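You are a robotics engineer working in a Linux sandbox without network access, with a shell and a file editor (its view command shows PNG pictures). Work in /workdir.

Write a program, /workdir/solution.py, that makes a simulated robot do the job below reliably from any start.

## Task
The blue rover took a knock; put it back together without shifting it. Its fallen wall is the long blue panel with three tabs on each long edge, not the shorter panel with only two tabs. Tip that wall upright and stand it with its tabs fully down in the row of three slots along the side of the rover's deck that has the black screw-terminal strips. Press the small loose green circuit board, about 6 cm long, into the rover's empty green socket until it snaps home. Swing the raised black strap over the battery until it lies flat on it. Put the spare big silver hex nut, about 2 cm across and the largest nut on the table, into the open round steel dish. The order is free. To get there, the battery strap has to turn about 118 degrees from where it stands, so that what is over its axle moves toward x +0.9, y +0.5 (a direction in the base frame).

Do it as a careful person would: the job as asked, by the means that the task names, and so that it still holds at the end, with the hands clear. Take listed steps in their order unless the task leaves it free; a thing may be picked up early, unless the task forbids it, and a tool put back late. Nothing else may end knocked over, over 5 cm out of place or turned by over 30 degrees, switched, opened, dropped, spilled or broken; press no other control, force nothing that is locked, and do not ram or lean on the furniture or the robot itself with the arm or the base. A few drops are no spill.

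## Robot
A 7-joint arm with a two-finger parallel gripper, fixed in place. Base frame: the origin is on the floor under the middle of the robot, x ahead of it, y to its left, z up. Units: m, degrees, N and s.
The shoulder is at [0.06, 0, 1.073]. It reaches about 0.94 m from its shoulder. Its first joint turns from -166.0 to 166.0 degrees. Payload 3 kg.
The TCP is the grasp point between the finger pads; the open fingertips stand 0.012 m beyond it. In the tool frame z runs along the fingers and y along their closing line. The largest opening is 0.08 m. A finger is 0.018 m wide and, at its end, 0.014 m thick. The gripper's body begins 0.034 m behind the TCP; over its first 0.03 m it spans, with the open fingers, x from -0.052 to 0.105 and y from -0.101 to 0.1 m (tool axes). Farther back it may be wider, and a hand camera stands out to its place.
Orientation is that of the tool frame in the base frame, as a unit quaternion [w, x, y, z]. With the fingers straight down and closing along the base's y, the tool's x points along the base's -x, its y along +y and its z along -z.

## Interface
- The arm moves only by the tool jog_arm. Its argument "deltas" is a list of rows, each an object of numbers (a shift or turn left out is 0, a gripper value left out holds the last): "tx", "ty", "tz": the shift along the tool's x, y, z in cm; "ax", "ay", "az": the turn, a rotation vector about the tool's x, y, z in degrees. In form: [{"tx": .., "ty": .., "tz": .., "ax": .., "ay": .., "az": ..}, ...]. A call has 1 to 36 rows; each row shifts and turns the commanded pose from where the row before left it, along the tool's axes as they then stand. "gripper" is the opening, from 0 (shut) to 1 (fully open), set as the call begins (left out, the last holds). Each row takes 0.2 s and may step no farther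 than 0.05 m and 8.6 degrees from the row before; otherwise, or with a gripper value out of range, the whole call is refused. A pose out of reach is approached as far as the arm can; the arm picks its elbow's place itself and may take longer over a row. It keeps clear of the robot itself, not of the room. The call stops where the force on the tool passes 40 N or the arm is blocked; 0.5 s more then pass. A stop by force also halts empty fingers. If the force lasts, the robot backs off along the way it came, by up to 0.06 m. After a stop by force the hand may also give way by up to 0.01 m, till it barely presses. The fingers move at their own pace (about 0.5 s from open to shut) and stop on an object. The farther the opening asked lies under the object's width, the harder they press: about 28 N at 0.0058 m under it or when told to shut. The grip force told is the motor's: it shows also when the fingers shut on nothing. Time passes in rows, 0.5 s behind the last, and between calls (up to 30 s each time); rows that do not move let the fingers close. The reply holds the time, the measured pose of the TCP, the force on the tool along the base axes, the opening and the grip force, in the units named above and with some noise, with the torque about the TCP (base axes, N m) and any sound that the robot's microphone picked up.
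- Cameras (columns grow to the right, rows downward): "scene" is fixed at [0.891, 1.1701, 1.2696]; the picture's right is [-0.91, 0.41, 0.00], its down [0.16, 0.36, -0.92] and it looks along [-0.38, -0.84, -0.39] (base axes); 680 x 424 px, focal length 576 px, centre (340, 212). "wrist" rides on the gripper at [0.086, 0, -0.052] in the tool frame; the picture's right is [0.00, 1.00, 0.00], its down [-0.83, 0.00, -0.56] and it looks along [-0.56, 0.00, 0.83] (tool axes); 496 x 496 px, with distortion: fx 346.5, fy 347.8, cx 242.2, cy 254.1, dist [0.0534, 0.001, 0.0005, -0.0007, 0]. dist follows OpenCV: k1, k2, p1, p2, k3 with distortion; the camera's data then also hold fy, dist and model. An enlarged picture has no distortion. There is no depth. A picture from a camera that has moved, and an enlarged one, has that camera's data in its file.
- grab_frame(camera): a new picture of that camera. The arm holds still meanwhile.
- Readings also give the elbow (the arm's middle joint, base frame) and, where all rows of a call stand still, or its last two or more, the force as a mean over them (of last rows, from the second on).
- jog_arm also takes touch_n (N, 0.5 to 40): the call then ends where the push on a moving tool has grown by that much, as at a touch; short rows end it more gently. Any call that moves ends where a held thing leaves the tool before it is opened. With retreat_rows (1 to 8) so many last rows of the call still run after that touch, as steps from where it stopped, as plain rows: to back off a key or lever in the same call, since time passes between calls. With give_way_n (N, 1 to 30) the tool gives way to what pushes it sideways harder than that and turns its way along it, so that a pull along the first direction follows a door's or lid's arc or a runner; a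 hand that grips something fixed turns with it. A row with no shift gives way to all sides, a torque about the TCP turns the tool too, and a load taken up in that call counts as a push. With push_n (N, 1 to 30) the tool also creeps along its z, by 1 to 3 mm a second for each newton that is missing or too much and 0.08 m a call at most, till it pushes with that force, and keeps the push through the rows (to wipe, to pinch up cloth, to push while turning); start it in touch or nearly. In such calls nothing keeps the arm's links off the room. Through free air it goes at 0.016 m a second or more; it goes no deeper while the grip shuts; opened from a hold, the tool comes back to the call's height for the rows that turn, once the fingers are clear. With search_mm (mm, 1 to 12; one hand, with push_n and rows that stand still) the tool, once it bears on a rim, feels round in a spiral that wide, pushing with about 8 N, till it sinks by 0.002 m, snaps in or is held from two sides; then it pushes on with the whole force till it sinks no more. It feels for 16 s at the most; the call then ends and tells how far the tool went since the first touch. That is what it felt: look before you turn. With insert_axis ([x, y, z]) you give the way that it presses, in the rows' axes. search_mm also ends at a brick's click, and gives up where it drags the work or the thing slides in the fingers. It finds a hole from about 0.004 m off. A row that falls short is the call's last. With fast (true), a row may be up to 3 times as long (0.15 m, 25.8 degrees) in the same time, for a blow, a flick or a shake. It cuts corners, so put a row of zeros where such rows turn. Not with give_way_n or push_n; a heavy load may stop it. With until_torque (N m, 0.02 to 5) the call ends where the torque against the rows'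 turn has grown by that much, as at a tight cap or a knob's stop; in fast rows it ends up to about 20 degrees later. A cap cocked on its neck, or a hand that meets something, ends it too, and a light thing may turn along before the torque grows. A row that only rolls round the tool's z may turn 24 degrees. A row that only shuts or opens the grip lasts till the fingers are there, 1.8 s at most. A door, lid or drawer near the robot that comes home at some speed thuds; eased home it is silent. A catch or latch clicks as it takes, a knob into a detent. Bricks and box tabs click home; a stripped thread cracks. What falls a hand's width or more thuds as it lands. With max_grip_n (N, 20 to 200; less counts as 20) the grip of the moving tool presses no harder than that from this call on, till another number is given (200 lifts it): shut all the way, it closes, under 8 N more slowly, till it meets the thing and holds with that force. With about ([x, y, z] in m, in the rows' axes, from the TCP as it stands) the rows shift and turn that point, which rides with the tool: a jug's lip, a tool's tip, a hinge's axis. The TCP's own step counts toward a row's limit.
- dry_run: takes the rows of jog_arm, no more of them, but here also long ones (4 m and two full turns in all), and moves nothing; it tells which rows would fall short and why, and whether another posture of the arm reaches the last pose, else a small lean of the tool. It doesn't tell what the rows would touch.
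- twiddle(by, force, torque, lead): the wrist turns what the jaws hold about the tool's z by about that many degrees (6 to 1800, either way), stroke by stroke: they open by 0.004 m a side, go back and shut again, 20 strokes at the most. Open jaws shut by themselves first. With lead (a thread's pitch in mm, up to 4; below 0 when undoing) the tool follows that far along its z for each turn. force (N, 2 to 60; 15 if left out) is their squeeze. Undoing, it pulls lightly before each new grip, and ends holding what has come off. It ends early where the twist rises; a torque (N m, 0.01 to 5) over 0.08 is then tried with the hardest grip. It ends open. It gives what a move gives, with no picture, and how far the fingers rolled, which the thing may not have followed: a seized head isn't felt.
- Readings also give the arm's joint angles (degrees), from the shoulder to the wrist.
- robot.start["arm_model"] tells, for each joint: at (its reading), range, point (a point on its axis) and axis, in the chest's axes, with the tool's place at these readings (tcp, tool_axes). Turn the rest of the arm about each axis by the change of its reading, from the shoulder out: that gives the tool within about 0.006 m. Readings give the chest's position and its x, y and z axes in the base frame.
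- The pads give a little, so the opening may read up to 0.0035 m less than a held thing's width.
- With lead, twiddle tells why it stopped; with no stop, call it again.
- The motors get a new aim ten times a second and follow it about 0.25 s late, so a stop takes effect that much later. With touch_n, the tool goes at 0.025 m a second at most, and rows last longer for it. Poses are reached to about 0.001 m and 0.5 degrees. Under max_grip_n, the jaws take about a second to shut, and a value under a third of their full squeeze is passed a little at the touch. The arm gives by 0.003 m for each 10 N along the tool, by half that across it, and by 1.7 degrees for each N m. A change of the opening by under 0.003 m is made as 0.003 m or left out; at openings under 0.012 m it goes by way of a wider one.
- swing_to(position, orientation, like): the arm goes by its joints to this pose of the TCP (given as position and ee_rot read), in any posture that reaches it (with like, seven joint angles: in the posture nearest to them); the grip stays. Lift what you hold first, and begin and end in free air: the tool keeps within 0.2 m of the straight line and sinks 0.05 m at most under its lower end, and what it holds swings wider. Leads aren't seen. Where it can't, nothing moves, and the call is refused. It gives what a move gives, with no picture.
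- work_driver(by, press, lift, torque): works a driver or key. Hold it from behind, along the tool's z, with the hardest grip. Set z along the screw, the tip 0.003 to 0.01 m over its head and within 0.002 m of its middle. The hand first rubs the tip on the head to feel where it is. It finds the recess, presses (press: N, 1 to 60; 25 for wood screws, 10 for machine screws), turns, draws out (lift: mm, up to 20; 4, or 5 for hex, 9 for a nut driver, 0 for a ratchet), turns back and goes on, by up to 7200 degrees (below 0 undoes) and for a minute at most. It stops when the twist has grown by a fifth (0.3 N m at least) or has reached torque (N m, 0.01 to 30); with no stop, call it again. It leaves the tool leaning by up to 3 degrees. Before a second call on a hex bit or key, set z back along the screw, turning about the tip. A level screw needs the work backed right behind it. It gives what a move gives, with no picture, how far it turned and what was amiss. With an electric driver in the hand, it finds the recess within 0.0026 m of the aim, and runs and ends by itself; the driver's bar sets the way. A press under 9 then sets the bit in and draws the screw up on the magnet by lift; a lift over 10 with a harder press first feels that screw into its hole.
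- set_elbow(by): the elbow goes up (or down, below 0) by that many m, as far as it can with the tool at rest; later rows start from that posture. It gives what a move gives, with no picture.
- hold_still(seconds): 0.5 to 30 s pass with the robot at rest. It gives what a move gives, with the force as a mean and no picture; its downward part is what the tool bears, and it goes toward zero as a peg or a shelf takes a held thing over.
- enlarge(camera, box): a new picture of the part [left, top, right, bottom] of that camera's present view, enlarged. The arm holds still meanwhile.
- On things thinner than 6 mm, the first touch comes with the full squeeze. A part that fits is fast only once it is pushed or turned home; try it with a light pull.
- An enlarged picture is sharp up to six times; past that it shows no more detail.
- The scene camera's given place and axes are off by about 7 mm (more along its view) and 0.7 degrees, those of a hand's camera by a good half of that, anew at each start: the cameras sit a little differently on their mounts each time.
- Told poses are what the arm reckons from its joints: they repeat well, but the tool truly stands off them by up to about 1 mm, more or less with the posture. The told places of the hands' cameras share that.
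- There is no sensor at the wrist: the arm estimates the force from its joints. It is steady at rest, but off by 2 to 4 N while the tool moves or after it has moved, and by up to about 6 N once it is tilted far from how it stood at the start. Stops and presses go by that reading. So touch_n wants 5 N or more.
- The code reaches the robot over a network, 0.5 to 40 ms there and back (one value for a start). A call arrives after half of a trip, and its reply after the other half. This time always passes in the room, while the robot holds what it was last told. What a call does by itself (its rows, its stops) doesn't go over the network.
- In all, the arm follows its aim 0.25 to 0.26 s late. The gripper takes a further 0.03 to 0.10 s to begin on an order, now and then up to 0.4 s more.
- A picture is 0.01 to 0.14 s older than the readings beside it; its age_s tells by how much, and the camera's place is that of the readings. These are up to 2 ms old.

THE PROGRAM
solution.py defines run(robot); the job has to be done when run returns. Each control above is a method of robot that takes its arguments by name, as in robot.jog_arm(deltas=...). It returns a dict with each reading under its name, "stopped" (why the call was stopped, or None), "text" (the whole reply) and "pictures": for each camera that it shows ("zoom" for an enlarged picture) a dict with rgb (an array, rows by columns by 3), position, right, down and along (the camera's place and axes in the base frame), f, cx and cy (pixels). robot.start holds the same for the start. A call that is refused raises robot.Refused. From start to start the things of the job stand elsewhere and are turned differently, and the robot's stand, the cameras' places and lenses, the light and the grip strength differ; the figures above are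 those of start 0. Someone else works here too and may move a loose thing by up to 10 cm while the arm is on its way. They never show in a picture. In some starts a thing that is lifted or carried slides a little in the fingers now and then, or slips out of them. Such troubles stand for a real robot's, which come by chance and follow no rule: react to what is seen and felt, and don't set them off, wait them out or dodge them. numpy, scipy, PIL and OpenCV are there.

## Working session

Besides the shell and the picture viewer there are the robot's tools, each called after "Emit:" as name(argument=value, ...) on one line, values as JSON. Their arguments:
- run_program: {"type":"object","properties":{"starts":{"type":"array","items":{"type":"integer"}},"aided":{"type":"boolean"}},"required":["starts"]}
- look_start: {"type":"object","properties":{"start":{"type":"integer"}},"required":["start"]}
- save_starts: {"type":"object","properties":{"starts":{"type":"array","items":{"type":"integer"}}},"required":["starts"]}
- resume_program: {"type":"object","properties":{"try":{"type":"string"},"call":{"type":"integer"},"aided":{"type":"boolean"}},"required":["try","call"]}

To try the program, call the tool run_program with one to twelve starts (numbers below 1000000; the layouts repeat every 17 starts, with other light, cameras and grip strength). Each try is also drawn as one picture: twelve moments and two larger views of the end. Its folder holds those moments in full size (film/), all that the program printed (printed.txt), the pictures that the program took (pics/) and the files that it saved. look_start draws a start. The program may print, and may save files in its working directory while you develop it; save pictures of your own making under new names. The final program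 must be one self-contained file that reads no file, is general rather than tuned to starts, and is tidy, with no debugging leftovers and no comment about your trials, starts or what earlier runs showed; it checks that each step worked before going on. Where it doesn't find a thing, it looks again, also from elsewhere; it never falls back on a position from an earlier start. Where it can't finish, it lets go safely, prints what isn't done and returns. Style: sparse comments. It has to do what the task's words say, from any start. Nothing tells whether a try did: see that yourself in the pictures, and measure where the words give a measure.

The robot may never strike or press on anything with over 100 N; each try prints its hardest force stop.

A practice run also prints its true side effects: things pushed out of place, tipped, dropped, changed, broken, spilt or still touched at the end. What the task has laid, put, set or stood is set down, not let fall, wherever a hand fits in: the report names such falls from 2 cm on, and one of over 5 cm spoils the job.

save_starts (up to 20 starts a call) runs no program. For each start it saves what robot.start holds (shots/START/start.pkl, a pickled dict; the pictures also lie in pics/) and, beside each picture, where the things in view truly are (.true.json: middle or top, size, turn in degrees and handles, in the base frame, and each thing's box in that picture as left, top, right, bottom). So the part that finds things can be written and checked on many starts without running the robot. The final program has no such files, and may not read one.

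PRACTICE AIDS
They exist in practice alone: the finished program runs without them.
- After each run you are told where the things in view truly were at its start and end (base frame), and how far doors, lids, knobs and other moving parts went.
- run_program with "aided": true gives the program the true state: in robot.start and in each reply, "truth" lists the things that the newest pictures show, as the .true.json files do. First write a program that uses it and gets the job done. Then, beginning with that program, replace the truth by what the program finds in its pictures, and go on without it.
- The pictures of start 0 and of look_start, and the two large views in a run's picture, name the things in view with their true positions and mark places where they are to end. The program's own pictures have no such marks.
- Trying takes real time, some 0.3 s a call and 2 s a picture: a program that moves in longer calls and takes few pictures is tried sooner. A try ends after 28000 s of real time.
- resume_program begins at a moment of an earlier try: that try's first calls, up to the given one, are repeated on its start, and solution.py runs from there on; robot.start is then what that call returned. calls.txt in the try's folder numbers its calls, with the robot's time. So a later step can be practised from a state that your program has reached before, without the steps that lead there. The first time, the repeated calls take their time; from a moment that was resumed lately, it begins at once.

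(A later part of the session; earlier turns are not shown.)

```bash
cd /workdir; wc -l src/*.py; cat src/a_geom.py src/b_models.py
```

```text
   97 src/a_geom.py
  112 src/b_models.py
  294 src/c_vision.py
  157 src/d_arm.py
  502 src/e_job.py
 1162 total
"""Mends the rover: shuts its strap, stows the spare nut, seats the board and stands the wall.

Lengths are in mm and angles in degrees; only the robot's own calls use other units.
"""
from collections import namedtuple
from contextlib import suppress
from itertools import islice

import cv2
import numpy as np
from scipy.ndimage import gaussian_filter1d, map_coordinates
from scipy.optimize import least_squares
from scipy.spatial.transform import Rotation


class Trouble(Exception):
    """A step did not go as it should."""


# ---------------------------------------------------------------- geometry

UP = np.array([0.0, 0.0, 1.0])


class Pose:
    def __init__(self, position=(0, 0, 0), axes=np.eye(3)):
        self.p, self.R = np.array(position, float), np.array(axes, float)

    def __call__(self, points):
        return np.asarray(points, float) @ self.R.T + self.p

    def __matmul__(self, other):
        return Pose(self(other.p), self.R @ other.R)

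    def __add__(self, shift):
        return Pose(self.p + shift, self.R)

    def inverse(self):
        return Pose(-self.p @ self.R, self.R.T)

    def nudged(self, x=0, y=0, z=0, rx=0, ry=0, rz=0):
        """Shifted along and turned about its own axes."""
        return self @ Pose((x, y, z), Rotation.from_rotvec([rx, ry, rz], degrees=True).as_matrix())

    @property
    def yaw(self):
        return bearing(self.R[:, 0])

    @property
    def tilt(self):
        return np.degrees(np.arccos(min(1, abs(self.R[2, 2]))))

    @property
    def twist(self):
        return Rotation.from_matrix(self.R).as_rotvec(degrees=True)


def pointing(position, along, across):
    """Its y lies across, and its z as near to along as that allows."""
    x = np.cross(across, along)
    x /= np.linalg.norm(x)
    return Pose(position, np.c_[x, across, np.cross(x, across)])


def level(position, yaw):
    return Pose(position).nudged(rz=yaw)


def bearing(vector):
    return np.degrees(np.arctan2(vector[1], vector[0]))


def wrap(angle):
    return (angle + 180) % 360 - 180


def apart(a, b):
    return np.linalg.norm(np.subtract(a, b)[..., :2], axis=-1)


def cross2(a, b):
    return a[..., 0] * b[..., 1] - a[..., 1] * b[..., 0]


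def box(x0, x1, y0, y1):
    return np.array([(x0, y0), (x1, y0), (x1, y1), (x0, y1)], float)


def polygon(radius, sides):
    angles = 2 * np.pi * (np.arange(sides) + 0.5) / sides
    return radius * np.c_[np.cos(angles), np.sin(angles)]


def lattice(*ticks):
    return np.stack(np.meshgrid(*ticks), -1).reshape(-1, len(ticks))


# ---------------------------------------------------------------- shapes of the parts

# An edge is a row of (point, direction, kind); what its kind names lies to the left of its direction.
BLUE, GREEN, LIGHT, DARK, LINE, ANY = range(6)


def segment(start, end, kind, step):
    start, end = np.array(start, float), np.array(end, float)
    length = np.linalg.norm(end - start)
    count = max(1, round(length / step))
    points = start + np.outer((np.arange(count) + 0.5) / count, end - start)
    return np.c_[points, np.tile((end - start) / length, (count, 1)), np.full(count, kind)]


def outline(corners, height, kind, step):
    ring = np.c_[corners, np.full(len(corners), height)]
    return np.vstack([segment(a, b, kind, step) for a, b in zip(ring, np.roll(ring, -1, 0))])


class Prism:
    """A flat part: its outline runs anticlockwise in xy, and z goes from -half to half."""

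    def __init__(self, corners, half, kind, step, face=np.zeros((0, 7))):
        self.corners, self.half, self.face = np.array(corners, float), half, face
        self.points = np.vstack([np.c_[self.corners, np.full(len(corners), z)] for z in (-half, half)])
        self.edges = np.vstack([outline(self.corners, z, kind, step) for z in (-half, half)]
                               + [segment((*c, -half), (*c, half), kind, step) for c in self.corners])

    def blocks(self, eye, through):
        rays = through - eye
        slab = np.sort((np.array([-self.half, self.half]) - eye[2]) / (rays[:, 2:] + 1e-9)).clip(0)
        sides, offsets = np.roll(self.corners, -1, 0) - self.corners, self.corners - eye[:2]
        det = cross2(rays[:, None], sides) + 1e-9
        depth, along = cross2(offsets, sides) / det, cross2(offsets, rays[:, None]) / det
        crossed = (along >= 0) & (along < 1) & (depth > slab[:, :1])
        return (crossed.sum(1) % 2 == 1) | (crossed & (depth < slab[:, 1:])).any(1)

    def __call__(self, eye):
        """The silhouette from the eye, with the marks on the upper face if that shows."""
        edges = self.edges.copy()
        side = np.cross(edges[:, 3:6], edges[:, :3] - eye)
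        side *= 0.05 / (np.linalg.norm(side, axis=1, keepdims=True) + 1e-9)
        left, right = self.blocks(eye, edges[:, :3] + side), self.blocks(eye, edges[:, :3] - side)
        edges[right, 3:6] *= -1
        return np.vstack([edges[left != right], self.face[:len(self.face) * int(eye[2] > self.half)]])


# Rover axes: origin on the deck in the middle slot, x into the deck, y along the row of slots.
BENCH_HEIGHT, DECK_HEIGHT, SHEET = 740.0, 85.0, 12.7
DECK_MIDDLE, DECK_SIZE = np.array([128.5, -8.5, 0.0]), (283, 291)
SLOTS = np.vstack([segment(start, end, BLUE, 1)
                   for y0, y1 in ((-87.8, -52.6), (-19.8, 19.5), (53.1, 86.4))
                   for start, end in (((5, y0, 0), (-6, y0, 0)), ((-6.8, y0, 0), (-6.8, y1, 0)),
                                      ((-6, y1, 0), (5, y1, 0)))])
DECK_MARKS = np.vstack([
    outline([(8, -127.6), (242.5, -128.3), (243.2, 109.8), (7.2, 111.7)], 0, LINE, 4),
    outline(box(102.15, 143.2, -51.3, 28.1), 27.4, LIGHT, 2),
    segment((165.9, 10, 22.7), (165.9, 70, 22.7), LIGHT, 1.5),
    segment((192.2, 70, 22.7), (192.2, 10, 22.7), LIGHT, 1.5),
])
SEAT = Pose((179.1, 45.4, 23.7)).nudged(rz=-90)
STRAP_AXLE = np.array([97.0, -63.0, 28.0])


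def rover_edges(eye):
    slots = SLOTS.copy()
    wall_shows = (np.cross(slots[:, 3:6], UP) * (eye - slots[:, :3])).sum(1) > 0
    slots[wall_shows, 6] = LIGHT
    return np.vstack([slots, DECK_MARKS])


# Wall axes: x along it, y from the tabs that go into the slots toward its top.
WALL = Prism([
    (-125, -23.3), (-92.5, -23.3), (-92.5, -36.2), (-60.5, -36.2), (-60.5, -23.3), (-25.7, -23.3),
    (-25.7, -36.2), (12, -36.2), (12, -23.3), (46.3, -23.3), (46.3, -36.2), (80, -36.2), (80, -23.3),
    (121.5, -23.3), (121.5, -9.7), (119, -9.7), (119, 14), (130.2, 14), (130.2, 25), (92.8, 25),
    (92.8, 36.5), (62.5, 36.5), (62.5, 25), (24.8, 25), (24.8, 36.5), (-11.8, 36.5), (-11.8, 25),
    (-50.3, 25), (-50.3, 36.5), (-80.3, 36.5), (-80.3, 25), (-117.7, 25), (-117.7, 13.5), (-131, 13.5),
    (-131, -9.5), (-125, -9.5)], SHEET / 2, BLUE, 2)
WALL_FOOT, MIDDLE_TABS = 36.2, ((6.5, 26.5, 36.6), (-6.9, -24.8, 37.7))
WALL_HOME = Pose((-0.1, -6.8, 23.3), [(0, 0, -1), (-1, 0, 0), (0, 1, 0)])


def wall_top_edges(eye):
    edges = WALL(eye)
    return edges[edges[:, 1] > 20]


# Board axes: x toward its USB socket. The marks are its chip, its shield and that socket.
BOARD = Prism(box(-26.3, 26.3, -10.3, 10.3), 0.8, GREEN, 1, np.vstack([
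    segment((-18.8, 4.5, 1.5), (-12.9, 4.5, 1.5), GREEN, 0.5),
    segment((-12.9, -4.5, 1.5), (-18.8, -4.5, 1.5), GREEN, 0.5),
    outline(box(-9.4, 0.4, -4.7, 4.5)[::-1], 3.1, GREEN, 1),
    segment((20.9, 3.8, 3.4), (25.5, 3.8, 3.4), GREEN, 0.5),
    segment((25.5, -4.3, 3.4), (20.9, -4.3, 3.4), GREEN, 0.5),
    segment((20.9, -4, 3.4), (20.9, 1, 3.4), GREEN, 0.5),
]))

BOARD_WIDTH, SHIELD, SHIELD_WIDTH = 20.6, np.array([-4.5, 0.0, 0.8]), 9.4

NUT_FLATS, NUT_HEIGHT, NUT_BORE = 16.9, 8.0, 4.3
NUT = Prism(polygon(NUT_FLATS / 3 ** 0.5, 6), NUT_HEIGHT / 2 - 0.7, ANY, 1,
            outline(polygon(NUT_BORE, 20), NUT_HEIGHT / 2, ANY, 1))

DISH_RADIUS, DISH_HEIGHT, DISH_FLOOR = 44.5, 23.0, 7.0
DISH_RINGS = np.vstack([outline(polygon(DISH_RADIUS, 90), DISH_HEIGHT, ANY, 3), outline(polygon(30.5, 30), DISH_FLOOR, ANY, 6)])


def dish_edges(eye):
    return DISH_RINGS
```

```bash
cd /workdir; cat src/c_vision.py
```

```text
# ---------------------------------------------------------------- pictures

EDGE_CONTRAST = np.array([0.12, 0.1, 0.12, 0.05, 0.12, 0.05])


def told_place(picture):
    axes = np.array([picture['right'], picture['down'], picture['along']]).T
    return Pose(1000 * np.array(picture['position']), Rotation.from_matrix(axes).as_matrix())


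class View:
    def __init__(self, picture, camera, gap=None):
        self.camera, self.gap = camera, gap
        self.focal = np.array([picture['f'], picture.get('fy', picture['f'])])
        self.centre = np.array([picture['cx'], picture['cy']]) - 0.5
        self.dist = picture.get('dist', [0] * 5)
        self.size = np.array(picture['rgb'].shape[1::-1])
        self.rgb = np.float32(picture['rgb'])

    def project(self, points, camera=None):
        q = (camera or self.camera).inverse()(points)
        x, y = (q[:, :2] / q[:, 2:].clip(1)).T
        k1, k2, p1, p2, k3 = self.dist
        rr = x * x + y * y
        gain = 1 + rr * (k1 + rr * (k2 + rr * k3))
        bent = np.c_[x * gain + 2 * p1 * x * y + p2 * (rr + 2 * x * x),
                     y * gain + 2 * p2 * x * y + p1 * (rr + 2 * y * y)]
        return bent * self.focal + self.centre

    def shows(self, points):
        """Which points lie in the picture and clear of the fingers."""
        pixels, (x, y, z) = self.project(points), self.camera.inverse()(points).T
        inside = (z > 10) & (pixels > 3).all(1) & (pixels < self.size - 4).all(1)
        if self.gap is not None:
            inside &= (y < 0.265 * z) | (abs(x) < z * (self.gap - 4) / 210)
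        return inside

    def sample(self, pixels, blur=0):
        rgb = cv2.GaussianBlur(self.rgb, (0, 0), blur) if blur > 0.5 else self.rgb
        return cv2.remap(rgb, np.float32(pixels), None, cv2.INTER_LINEAR, borderMode=cv2.BORDER_REPLICATE)

    def pixels_per_mm(self, points):
        return self.focal[0] / self.camera.inverse()(points)[..., 2].clip(10)

    def cast(self, pixels, plane):
        """Where the pixels of an enlarged picture meet the plane, in its axes."""
        eye = plane.inverse() @ self.camera
        rays = np.c_[(pixels - self.centre) / self.focal, np.ones(len(pixels))] @ eye.R.T
        return eye.p - rays * eye.p[2] / rays[:, 2:]

    def plan(self, middle, half, cell):
        """The picture laid onto the level plane through middle: (points, colours, what is in view)."""
        ticks = np.arange(-half, half + cell / 2, cell)
        points, shape = lattice(ticks, ticks, [0]) + middle, (len(ticks), len(ticks))
        blur = 0.4 * cell * self.pixels_per_mm(middle)
        rgb = self.sample(self.project(points).reshape(*shape, 2), blur)
        return points.reshape(*shape, 3), rgb, self.shows(points).reshape(shape)

    def match(self, shape, pose, reach):
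        """Seeks each edge of the shape in the picture, up to reach to either side of where it should be."""
        edges = shape(pose.inverse()(self.camera.p))
        edges = edges[self.shows(pose(edges[:, :3]))]
        if not len(edges):
            return np.zeros((0, 9))
        points, kind, rows = edges[:, :3], edges[:, 6].astype(int), np.arange(len(edges))
        pixels, scale = self.project(pose(points)), self.pixels_per_mm(pose(points))
        tangent = self.project(pose(points + 0.1 * edges[:, 3:6])) - pixels
        tangent /= np.linalg.norm(tangent, axis=1, keepdims=True) + 1e-9
        left = tangent[:, ::-1] * [1, -1]
        span = int(np.clip(reach * np.median(scale), 3, 70))
        steps = np.arange(-span - 8, span + 9)
        across = pixels[:, None] + steps[:, None] * left[:, None]
        profile = np.mean([self.sample(across + k * tangent[:, None]) for k in range(-2, 3)], 0)
        r, g, b = np.moveaxis(profile + [0, 10, 10], 2, 0)
        slope = 3.5 * gaussian_filter1d(np.dstack([-r / b, -r / g, np.log(g + 10)]), 1.2, axis=1, order=1)
        stroke = np.clip(0.7 * np.median(scale), 1, 4)
        ridge = -3 * stroke ** 2 * gaussian_filter1d(r, stroke, order=2) / b.mean(1, keepdims=True)
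        answer = np.dstack([slope, -slope[..., 2], ridge, abs(slope[..., 2])])[rows, :, kind] / EDGE_CONTRAST[kind, None]
        best = (answer * np.exp(-(steps / span) ** 2) * (abs(steps) <= span)).argmax(1)
        found = answer[rows, best] > 1
        # Colour ratios tell which edge it is; the plain gradient tells where it lies without bias.
        sharp = np.linalg.norm(gaussian_filter1d(profile, 1, axis=1, order=1), axis=2)
        sharp = np.where(kind[:, None] == LINE, ridge, sharp)
        for _ in range(3):
            best += np.argmax([sharp[rows, best + k] for k in (-1, 0, 1)], 0) - 1
        before, at, after = (sharp[rows, best + k] for k in (-1, 0, 1))
        offset = steps[best] + (0.5 * (before - after) / np.minimum(before - 2 * at + after, -1e-6)).clip(-1, 1)
        return np.c_[points, pixels + offset[:, None] * left, left, scale, found]


def misses(view, marks, pose, camera=None):
    return ((view.project(pose(marks[:, :3]), camera) - marks[:, 3:5]) * marks[:, 5:7]).sum(1)


def fit(views, shape, pose, slack, reaches, mount_slack=(0,) * 6):
    """Moves the shape onto its edges in the views, each way by about its slack.

    Returns its pose and the correction to the camera's mount, which is also applied to the views."""
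    slack, mount = np.r_[slack, mount_slack], Pose()
    basis = np.eye(12)[slack > 0]
    for reach in reaches:
        marks = [view.match(shape, pose, reach) for view in views]
        found, scale = np.vstack(marks)[:, 8], np.vstack(marks)[:, 7]

        def errors(x):
            return np.concatenate([misses(v, m, pose.nudged(*x[:6]), v.camera.nudged(*x[6:]))
                                   for v, m in zip(views, marks)])

        start, noise = errors(np.zeros(12)), np.maximum(0.8, 0.3 * reach * scale)
        jacobian = np.stack([(errors(0.01 * b) - start) / 0.01 for b in basis], 1)
        step = np.zeros(len(basis))
        for spread in (4, 2, 1.5, 1, 1, 1):
            weight = found / noise ** 2 / (1 + ((start + jacobian @ step) / (spread * noise)) ** 2) ** 2
            step = -np.linalg.solve(jacobian.T * weight @ jacobian + np.diag((basis @ slack) ** -2.0),
                                    jacobian.T * weight @ start)
        step = step @ basis
        pose, mount = pose.nudged(*step[:6]), mount.nudged(*step[6:])
        for view in views:
            view.camera = view.camera.nudged(*step[6:])
    return pose, mount


def agreement(views, shape, pose, within=0.6):
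    """The share of the shape's edges in view that the pictures bear out."""
    hits = []
    for view in views:
        marks = view.match(shape, pose, 2 * within)
        hits += list((abs(misses(view, marks, pose)) < np.maximum(1, within * marks[:, 7])) * marks[:, 8])
    return np.mean(hits) if len(hits) > 25 else 0.0


def sliding(pose, shift, turn):
    """The slack of a thing that rests on a level top."""
    upright = abs(pose.R[2]).round()
    return np.r_[shift * (1 - upright), turn * upright]


def best_fit(views, shape, guesses, reaches, within, slack=None):
    poses = [fit(views, shape, guess, slack or sliding(guess, reaches[0], 5), reaches)[0] for guess in guesses]
    return max(((agreement(views, shape, pose, within), pose) for pose in poses),
               key=lambda pair: pair[0], default=(0.0, None))


def fit_inside(views, points, kind, guesses, floor):
    """Poses, the best first, that keep the points over the floor and within the colour in all views."""
    gaps = [cv2.distanceTransform(np.uint8(tint(view.rgb, kind) < 0.5), cv2.DIST_L2, 5) for view in views]

    def errors(step, guess):
        placed = guess.nudged(*step)(points)
        outside = [np.where(view.shows(placed), map_coordinates(gap, view.project(placed).T[::-1], order=1), 4)
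                   for view, gap in zip(views, gaps)]
        return np.concatenate([*outside, 3 * (floor - placed[:, 2]).clip(0)])

    results = []
    for pose in guesses:
        for tolerance in (20, 2):
            result = least_squares(errors, np.zeros(6), loss='cauchy', f_scale=tolerance, max_nfev=20, args=(pose,))
            pose = pose.nudged(*result.x)
        results.append((result.cost, pose))
    return [pose for _, pose in sorted(results, key=lambda pair: pair[0])]


def peaks(score, count, radius, least):
    score = score.copy()
    for _ in range(count):
        row, column = np.unravel_index(score.argmax(), score.shape)
        if score[row, column] < least:
            return
        yield row, column
        cv2.circle(score, (int(column), int(row)), int(radius), -1, -1)


def tint(rgb, kind):
    r, g, b = np.moveaxis(np.log(rgb + 20), -1, 0)
    return ((b - r - 0.15) / 0.4 if kind == BLUE else (g - np.maximum(r, b) - 0.05) / 0.12).clip(0, 1)


def find_patches(view, middle, half, kind, size, least, count=3):
    """Level poses of oblong patches of a colour, the likeliest first."""
    cell, border = max(size) / 40, max(6, min(size) / 6)
    points, rgb, shown = view.plan(middle, half, cell)
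    colour = tint(rgb, kind) * shown
    ticks = np.arange(-34, 35) * cell
    yaws, scores = np.arange(0, 180, 4), []
    for yaw in yaws:
        local = level((0, 0, 0), -yaw)(lattice(ticks, ticks, [0]))[:, :2]
        outside = (abs(local) - np.divide(size, 2)).max(1).reshape(len(ticks), -1)
        inner, rim = (0.5 - outside / cell).clip(0, 1), (outside > cell) & (outside < cell + border)
        scores.append(cv2.filter2D(colour, -1, inner / inner.sum() - rim / rim.sum(), borderType=cv2.BORDER_CONSTANT))
    scores = np.array(scores)
    return [level(points[at], yaws[scores[:, at[0], at[1]].argmax()])
            for at in peaks(scores.max(0), count, 28, least)]


def find_rings(view, middle, half, radii, least, count):
    """Middles of round things with edges at these radii, the likeliest first."""
    cell = max(radii) / 12 if max(radii) < 20 else max(radii) / 30
    points, rgb, shown = view.plan(middle, half, cell)
    dx, dy = (cv2.Sobel(np.log(rgb[..., 1] + 20), cv2.CV_32F, *order, scale=0.25) for order in ((1, 0), (0, 1)))
    power = (dx * dx + dy * dy + 0.06 ** 2) / (shown + 1e-9)
    ticks = np.arange(-int(max(radii) / cell) - 3, int(max(radii) / cell) + 4)
    x, y = np.meshgrid(ticks, ticks)
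    ring = sum(np.exp(-(np.hypot(x, y) - radius / cell) ** 2) for radius in radii)
    angle = 2 * np.arctan2(y, x)
    score = (cv2.filter2D(np.float32((dx * dx - dy * dy) / power), -1, ring * np.cos(angle) / ring.sum())
             + cv2.filter2D(np.float32(2 * dx * dy / power), -1, ring * np.sin(angle) / ring.sum()))
    return [points[at] for at in peaks(score, count, max(radii) / cell, least)]


def features(view):
    grey = cv2.cvtColor(np.uint8(255 * (view.rgb / 255) ** 0.6), cv2.COLOR_RGB2GRAY)
    spots, keys = cv2.SIFT_create(contrastThreshold=0.02).detectAndCompute(grey, None)
    if len(spots) < 2:
        return np.zeros((0, 2)), np.zeros((0, 128), np.float32)
    return cv2.KeyPoint_convert(spots) - 0.25, keys


class Print:
    """The markings of a flat face, learnt from one picture so that it can be found among clutter."""

    def __init__(self, view, pose, height, half_size):
        pixels, keys = features(view)
        points = view.cast(pixels, pose.nudged(z=height)) + height * UP
        inside = (abs(points[:, :2]) < half_size).all(1)
        self.points, self.keys = points[inside], keys[inside]

    def pairs(self, view):
        pixels, keys = features(view)
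        matches = [pair[0] for pair in cv2.BFMatcher().knnMatch(self.keys, keys, k=2)
                   if pair and pair[0].distance < 0.8 * pair[1].distance]
        points, pixels = self.points[[m.queryIdx for m in matches]], pixels[[m.trainIdx for m in matches]]
        if len(matches) >= 10:
            mapping, good = cv2.estimateAffine2D(np.float32(points[:, :2]), pixels, ransacReprojThreshold=7)
            if good.sum() >= 10 and np.linalg.det(mapping[:, :2]) < -3:
                return view, points[good[:, 0] > 0], pixels[good[:, 0] > 0]
        return None

    def find(self, views, height):
        """The face's pose, if it shows in the views; it lies roughly level at about that height."""
        found = [pairs for pairs in map(self.pairs, views) if pairs]
        if not found:
            return None
        view, points, pixels = found[0]
        seen = view.cast(pixels, Pose(height * UP))
        turn = ((seen - seen.mean(0))[:, :2] @ [1, 1j] * ((points - points.mean(0))[:, :2] @ [1, -1j])).sum()
        start = level(seen.mean(0) + height * UP, np.angle(turn, deg=True)).nudged(*-points.mean(0))

        def errors(x):
            return np.concatenate([(view.project(start.nudged(*x)(points)) - pixels).ravel()
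                                   for view, points, pixels in found] + [x[3:5] / 10])

        return start.nudged(*least_squares(errors, np.zeros(6), loss='soft_l1').x)


class Part:
    """A loose thing: its shape, and how to guess at its poses in a picture of a level top."""

    def __init__(self, name, shape, guess, radius, reaches, within, least):
        self.name, self.shape, self.guess, self.radius = name, shape, guess, radius
        self.reaches, self.within, self.least = reaches, within, least
        self.pose = self.view = self.width = None
        self.blocked = 0

    def confirm(self, views, guesses, slack=None):
        """Takes on the pose that fits best, if it fits well."""
        score, pose = best_fit(views, self.shape, guesses, self.reaches, self.within, slack)
        if score >= self.least:
            self.pose, self.view = pose, views[0]
        return score >= self.least


def flips(pose):
    return [pose.nudged(rz=yaw).nudged(rx=roll) for yaw in (0, 180) for roll in (0, 180)]


def guess_wall(view, middle, half):
    return [flips(patch.nudged(z=SHEET / 2 - 8)) for patch in find_patches(view, middle + UP * 8, half, BLUE, (255, 62), 0.4, 2)]


def guess_board(view, middle, half):
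    return [[patch.nudged(rz=yaw) for yaw in (0, 180)]
            for patch in find_patches(view, middle + UP * BOARD.half, half, GREEN, (52, 21), 0.25, 3)]


def guess_nut(view, middle, half):
    return [[level(point - 2 * UP, yaw) for yaw in range(0, 60, 10)]
            for point in find_rings(view, middle + 6 * UP, half, (9, NUT_BORE), 0.12, 4)]


def guess_dish(view, middle, half):
    return [[Pose(point - DISH_HEIGHT * UP)]
            for point in find_rings(view, middle + DISH_HEIGHT * UP, half, (DISH_RADIUS,), 0.15, 3)]
```

```bash
cd /workdir; cat src/d_arm.py
```

```text
# ---------------------------------------------------------------- the arm

SHOULDER = np.array([60.0, 0.0, 1073.0])
FINGERTIP, FULL_GAP, CAMERA_LEAN = 12.4, 80.0, 34.2
CRUISE = BENCH_HEIGHT + DECK_HEIGHT + 150
HAND_POINTS = np.vstack([lattice((-34, 0, 34), np.linspace(-101, 101, 9), (-34, -65, -100)),
                         lattice((-52, 52, 80, 105), (-22, 22), (-34, -70))])


def hand(position, yaw, lean=0.0):
    """Fingers down and the camera looking toward yaw; lean tips the camera toward straight down."""
    return level(position, yaw).nudged(ry=180 + lean)


def azimuth(position):
    return bearing(position - SHOULDER)


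def hand_angles(pose):
    """Yaw and lean, the yaw counted within the range of the last joint."""
    middle = azimuth(pose.p) + 46
    return np.array([middle + wrap(bearing(pose.R[:, 1]) - 90 - middle),
                     np.degrees(np.arctan2(pose.R[2, 0], -pose.R[2, 2]))])


def rows_through(start, way, step, turn):
    rows = []
    for goal in way:
        change = start.inverse() @ goal
        count = int(max(np.linalg.norm(change.p) / step, np.linalg.norm(change.twist) / turn)) + 1
        spin = change.twist / count
        for i in range(count):
            shift = change.p @ Pose().nudged(0, 0, 0, *spin * i).R / count / 10
            rows.append(dict(zip(('tx', 'ty', 'tz', 'ax', 'ay', 'az'), map(float, (*shift, *spin)))))
        start = goal
    return rows


def route(start, goal, height, laden=True):
    """Up to that height, across, and down to the goal; an empty hand makes wide turns upright."""
    first, last = (pose + UP * max(0, height - pose.p[2]) for pose in (start, goal))
    angles, change = hand_angles(first), hand_angles(last) - hand_angles(first)
    if apart(first.p, last.p) < 3 and abs(change).max() < 8:
        return [goal]
    stops = np.linspace(0, 1, 3 + int(abs(change[0]) // 45))[1:-1]
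    keep = (1, laden or abs(change[0]) < 60)
    return [first, *(hand(first.p + t * (last.p - first.p), *(angles + t * change) * keep) for t in stops), last, goal]


class Arm:
    def __init__(self, robot):
        self.robot, self.lens, self.sounds = robot, robot.start['pictures']['wrist'], ''
        self.read(robot.start)
        self.aim = self.pose
        self.mount = self.pose.inverse() @ told_place(self.lens)

    def read(self, reply):
        w, x, y, z = reply['ee_rot']
        self.pose = Pose(1000 * np.array(reply['position']), Rotation.from_quat([x, y, z, w]).as_matrix())
        self.gap, self.stopped, self.rested = 1000 * reply['width'], reply['stopped'], False
        self.sounds += str(reply.get('heard') or '')

    def rest(self):
        if not self.rested:
            self.read(self.robot.hold_still(seconds=0.5))
            self.rested = True

    def jog(self, way, step, turn=7, **options):
        rows = rows_through(self.aim, way, step, turn)
        for i in range(0, len(rows), 36):
            self.read(self.robot.jog_arm(deltas=rows[i:i + 36], **options))
            if self.stopped:
                break
        astray = self.stopped or np.linalg.norm(self.pose.p - way[-1].p) > 1.2
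        self.aim = self.pose if astray else way[-1]

    def move(self, *way, step=40, **options):
        self.jog(way, step, **options)
        if self.stopped or np.linalg.norm(self.pose.p - way[-1].p) > 20:
            raise Trouble(f'a move ended early ({self.stopped})')

    def travel(self, goal, **options):
        self.move(*route(self.aim, goal, CRUISE, laden=False), **options)

    def reaches(self, goal, *onward):
        rows = rows_through(self.aim, route(self.aim, goal, CRUISE, laden=False) + list(onward), 2000, 90)
        return 'would fall short: row' not in self.robot.dry_run(deltas=rows)['text']

    def settle(self, goal, within=0.3, lever=40):
        """Closes in on the goal till points up to lever along the tool's x are within that of their places."""
        probes = np.array([(lever, 0, lever / 2), (-lever, 0, lever / 2)])
        self.move(goal, step=10)
        for _ in range(6):
            self.rest()
            if apart(self.pose(probes), goal(probes)).max() < within and abs(self.pose.p - goal.p)[2] < 0.7:
                break
            self.aim = self.pose
            self.move(goal.nudged(rz=1) + 2 * UP, goal)

    def feel_to(self, goal, beyond=0, short=3, down=-UP):
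        """Creeps to the goal, or that far beyond it, till it touches; false if it is stopped too far short."""
        for force in (5, 7, 9):
            self.jog([goal + beyond * down], 1.4, touch_n=force)
            if 'left the tool' in str(self.stopped):
                raise Trouble('the load slipped out of the fingers')
            if (goal.p - self.pose.p) @ down < short:
                return True
        return False

    def press(self, force):
        self.read(self.robot.jog_arm(deltas=[{}] * 5, push_n=force))
        # The command stays sunk by as much as the arm gives.
        self.aim = self.pose + UP * -0.3 * force

    def rub(self, x, y, force):
        """Slides by that much along the tool's x and y while it pushes along its z."""
        self.read(self.robot.jog_arm(deltas=[{'tx': x / 20, 'ty': y / 20}] * 2, push_n=force))
        self.aim = self.pose + UP * -0.3 * force

    def grip(self, gap):
        self.read(self.robot.jog_arm(deltas=[{}], gripper=gap / FULL_GAP))

    def looking_at(self, target, distance, yaw, lean=CAMERA_LEAN):
        tool = hand((0, 0, 0), yaw, lean)
        return tool + (target - (tool @ self.mount)([0, 0, distance]))

    def look_around(self, target, ways):
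        """Pictures of the target from those of the (yaw, lean, distance) that the arm reaches."""
        views = []
        for yaw, lean, distance in ways:
            pose = self.looking_at(target, distance, yaw, lean)
            if self.reaches(pose):
                self.travel(pose, gripper=1.0)
                views.append(self.look())
        return views

    def load_pattern(self):
        """The fine markings on the strip that runs from between the fingers toward the camera."""
        view = self.look()
        xs, ys = np.arange(0, 80, 0.25), np.arange(-4.5, 4.6, 0.25)
        red = view.sample(view.project(self.pose(lattice(xs, ys, [0]))).reshape(len(ys), len(xs), 2))[..., 0]
        fine, coarse = (cv2.GaussianBlur(np.log(red + 10), (0, 0), blur) for blur in (1, 4))
        return np.tanh(10 * (fine - coarse))

    def look(self, target=None, radius=0):
        """A picture from the wrist, enlarged to that radius about the target if one is given."""
        self.rest()
        camera = self.pose @ self.mount
        whole = View(self.lens, camera)
        half = np.inf if target is None else max(42, radius * whole.pixels_per_mm(target))
        if half > 220:
            return View(self.robot.grab_frame(camera='wrist')['pictures']['wrist'], camera, self.gap)
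        middle = whole.project([target])[0].clip(half, whole.size - half)
        corners = [int(c) for c in (*middle - half, *middle + half)]
        return View(self.robot.enlarge(camera='wrist', box=corners)['pictures']['zoom'], camera, self.gap)
```

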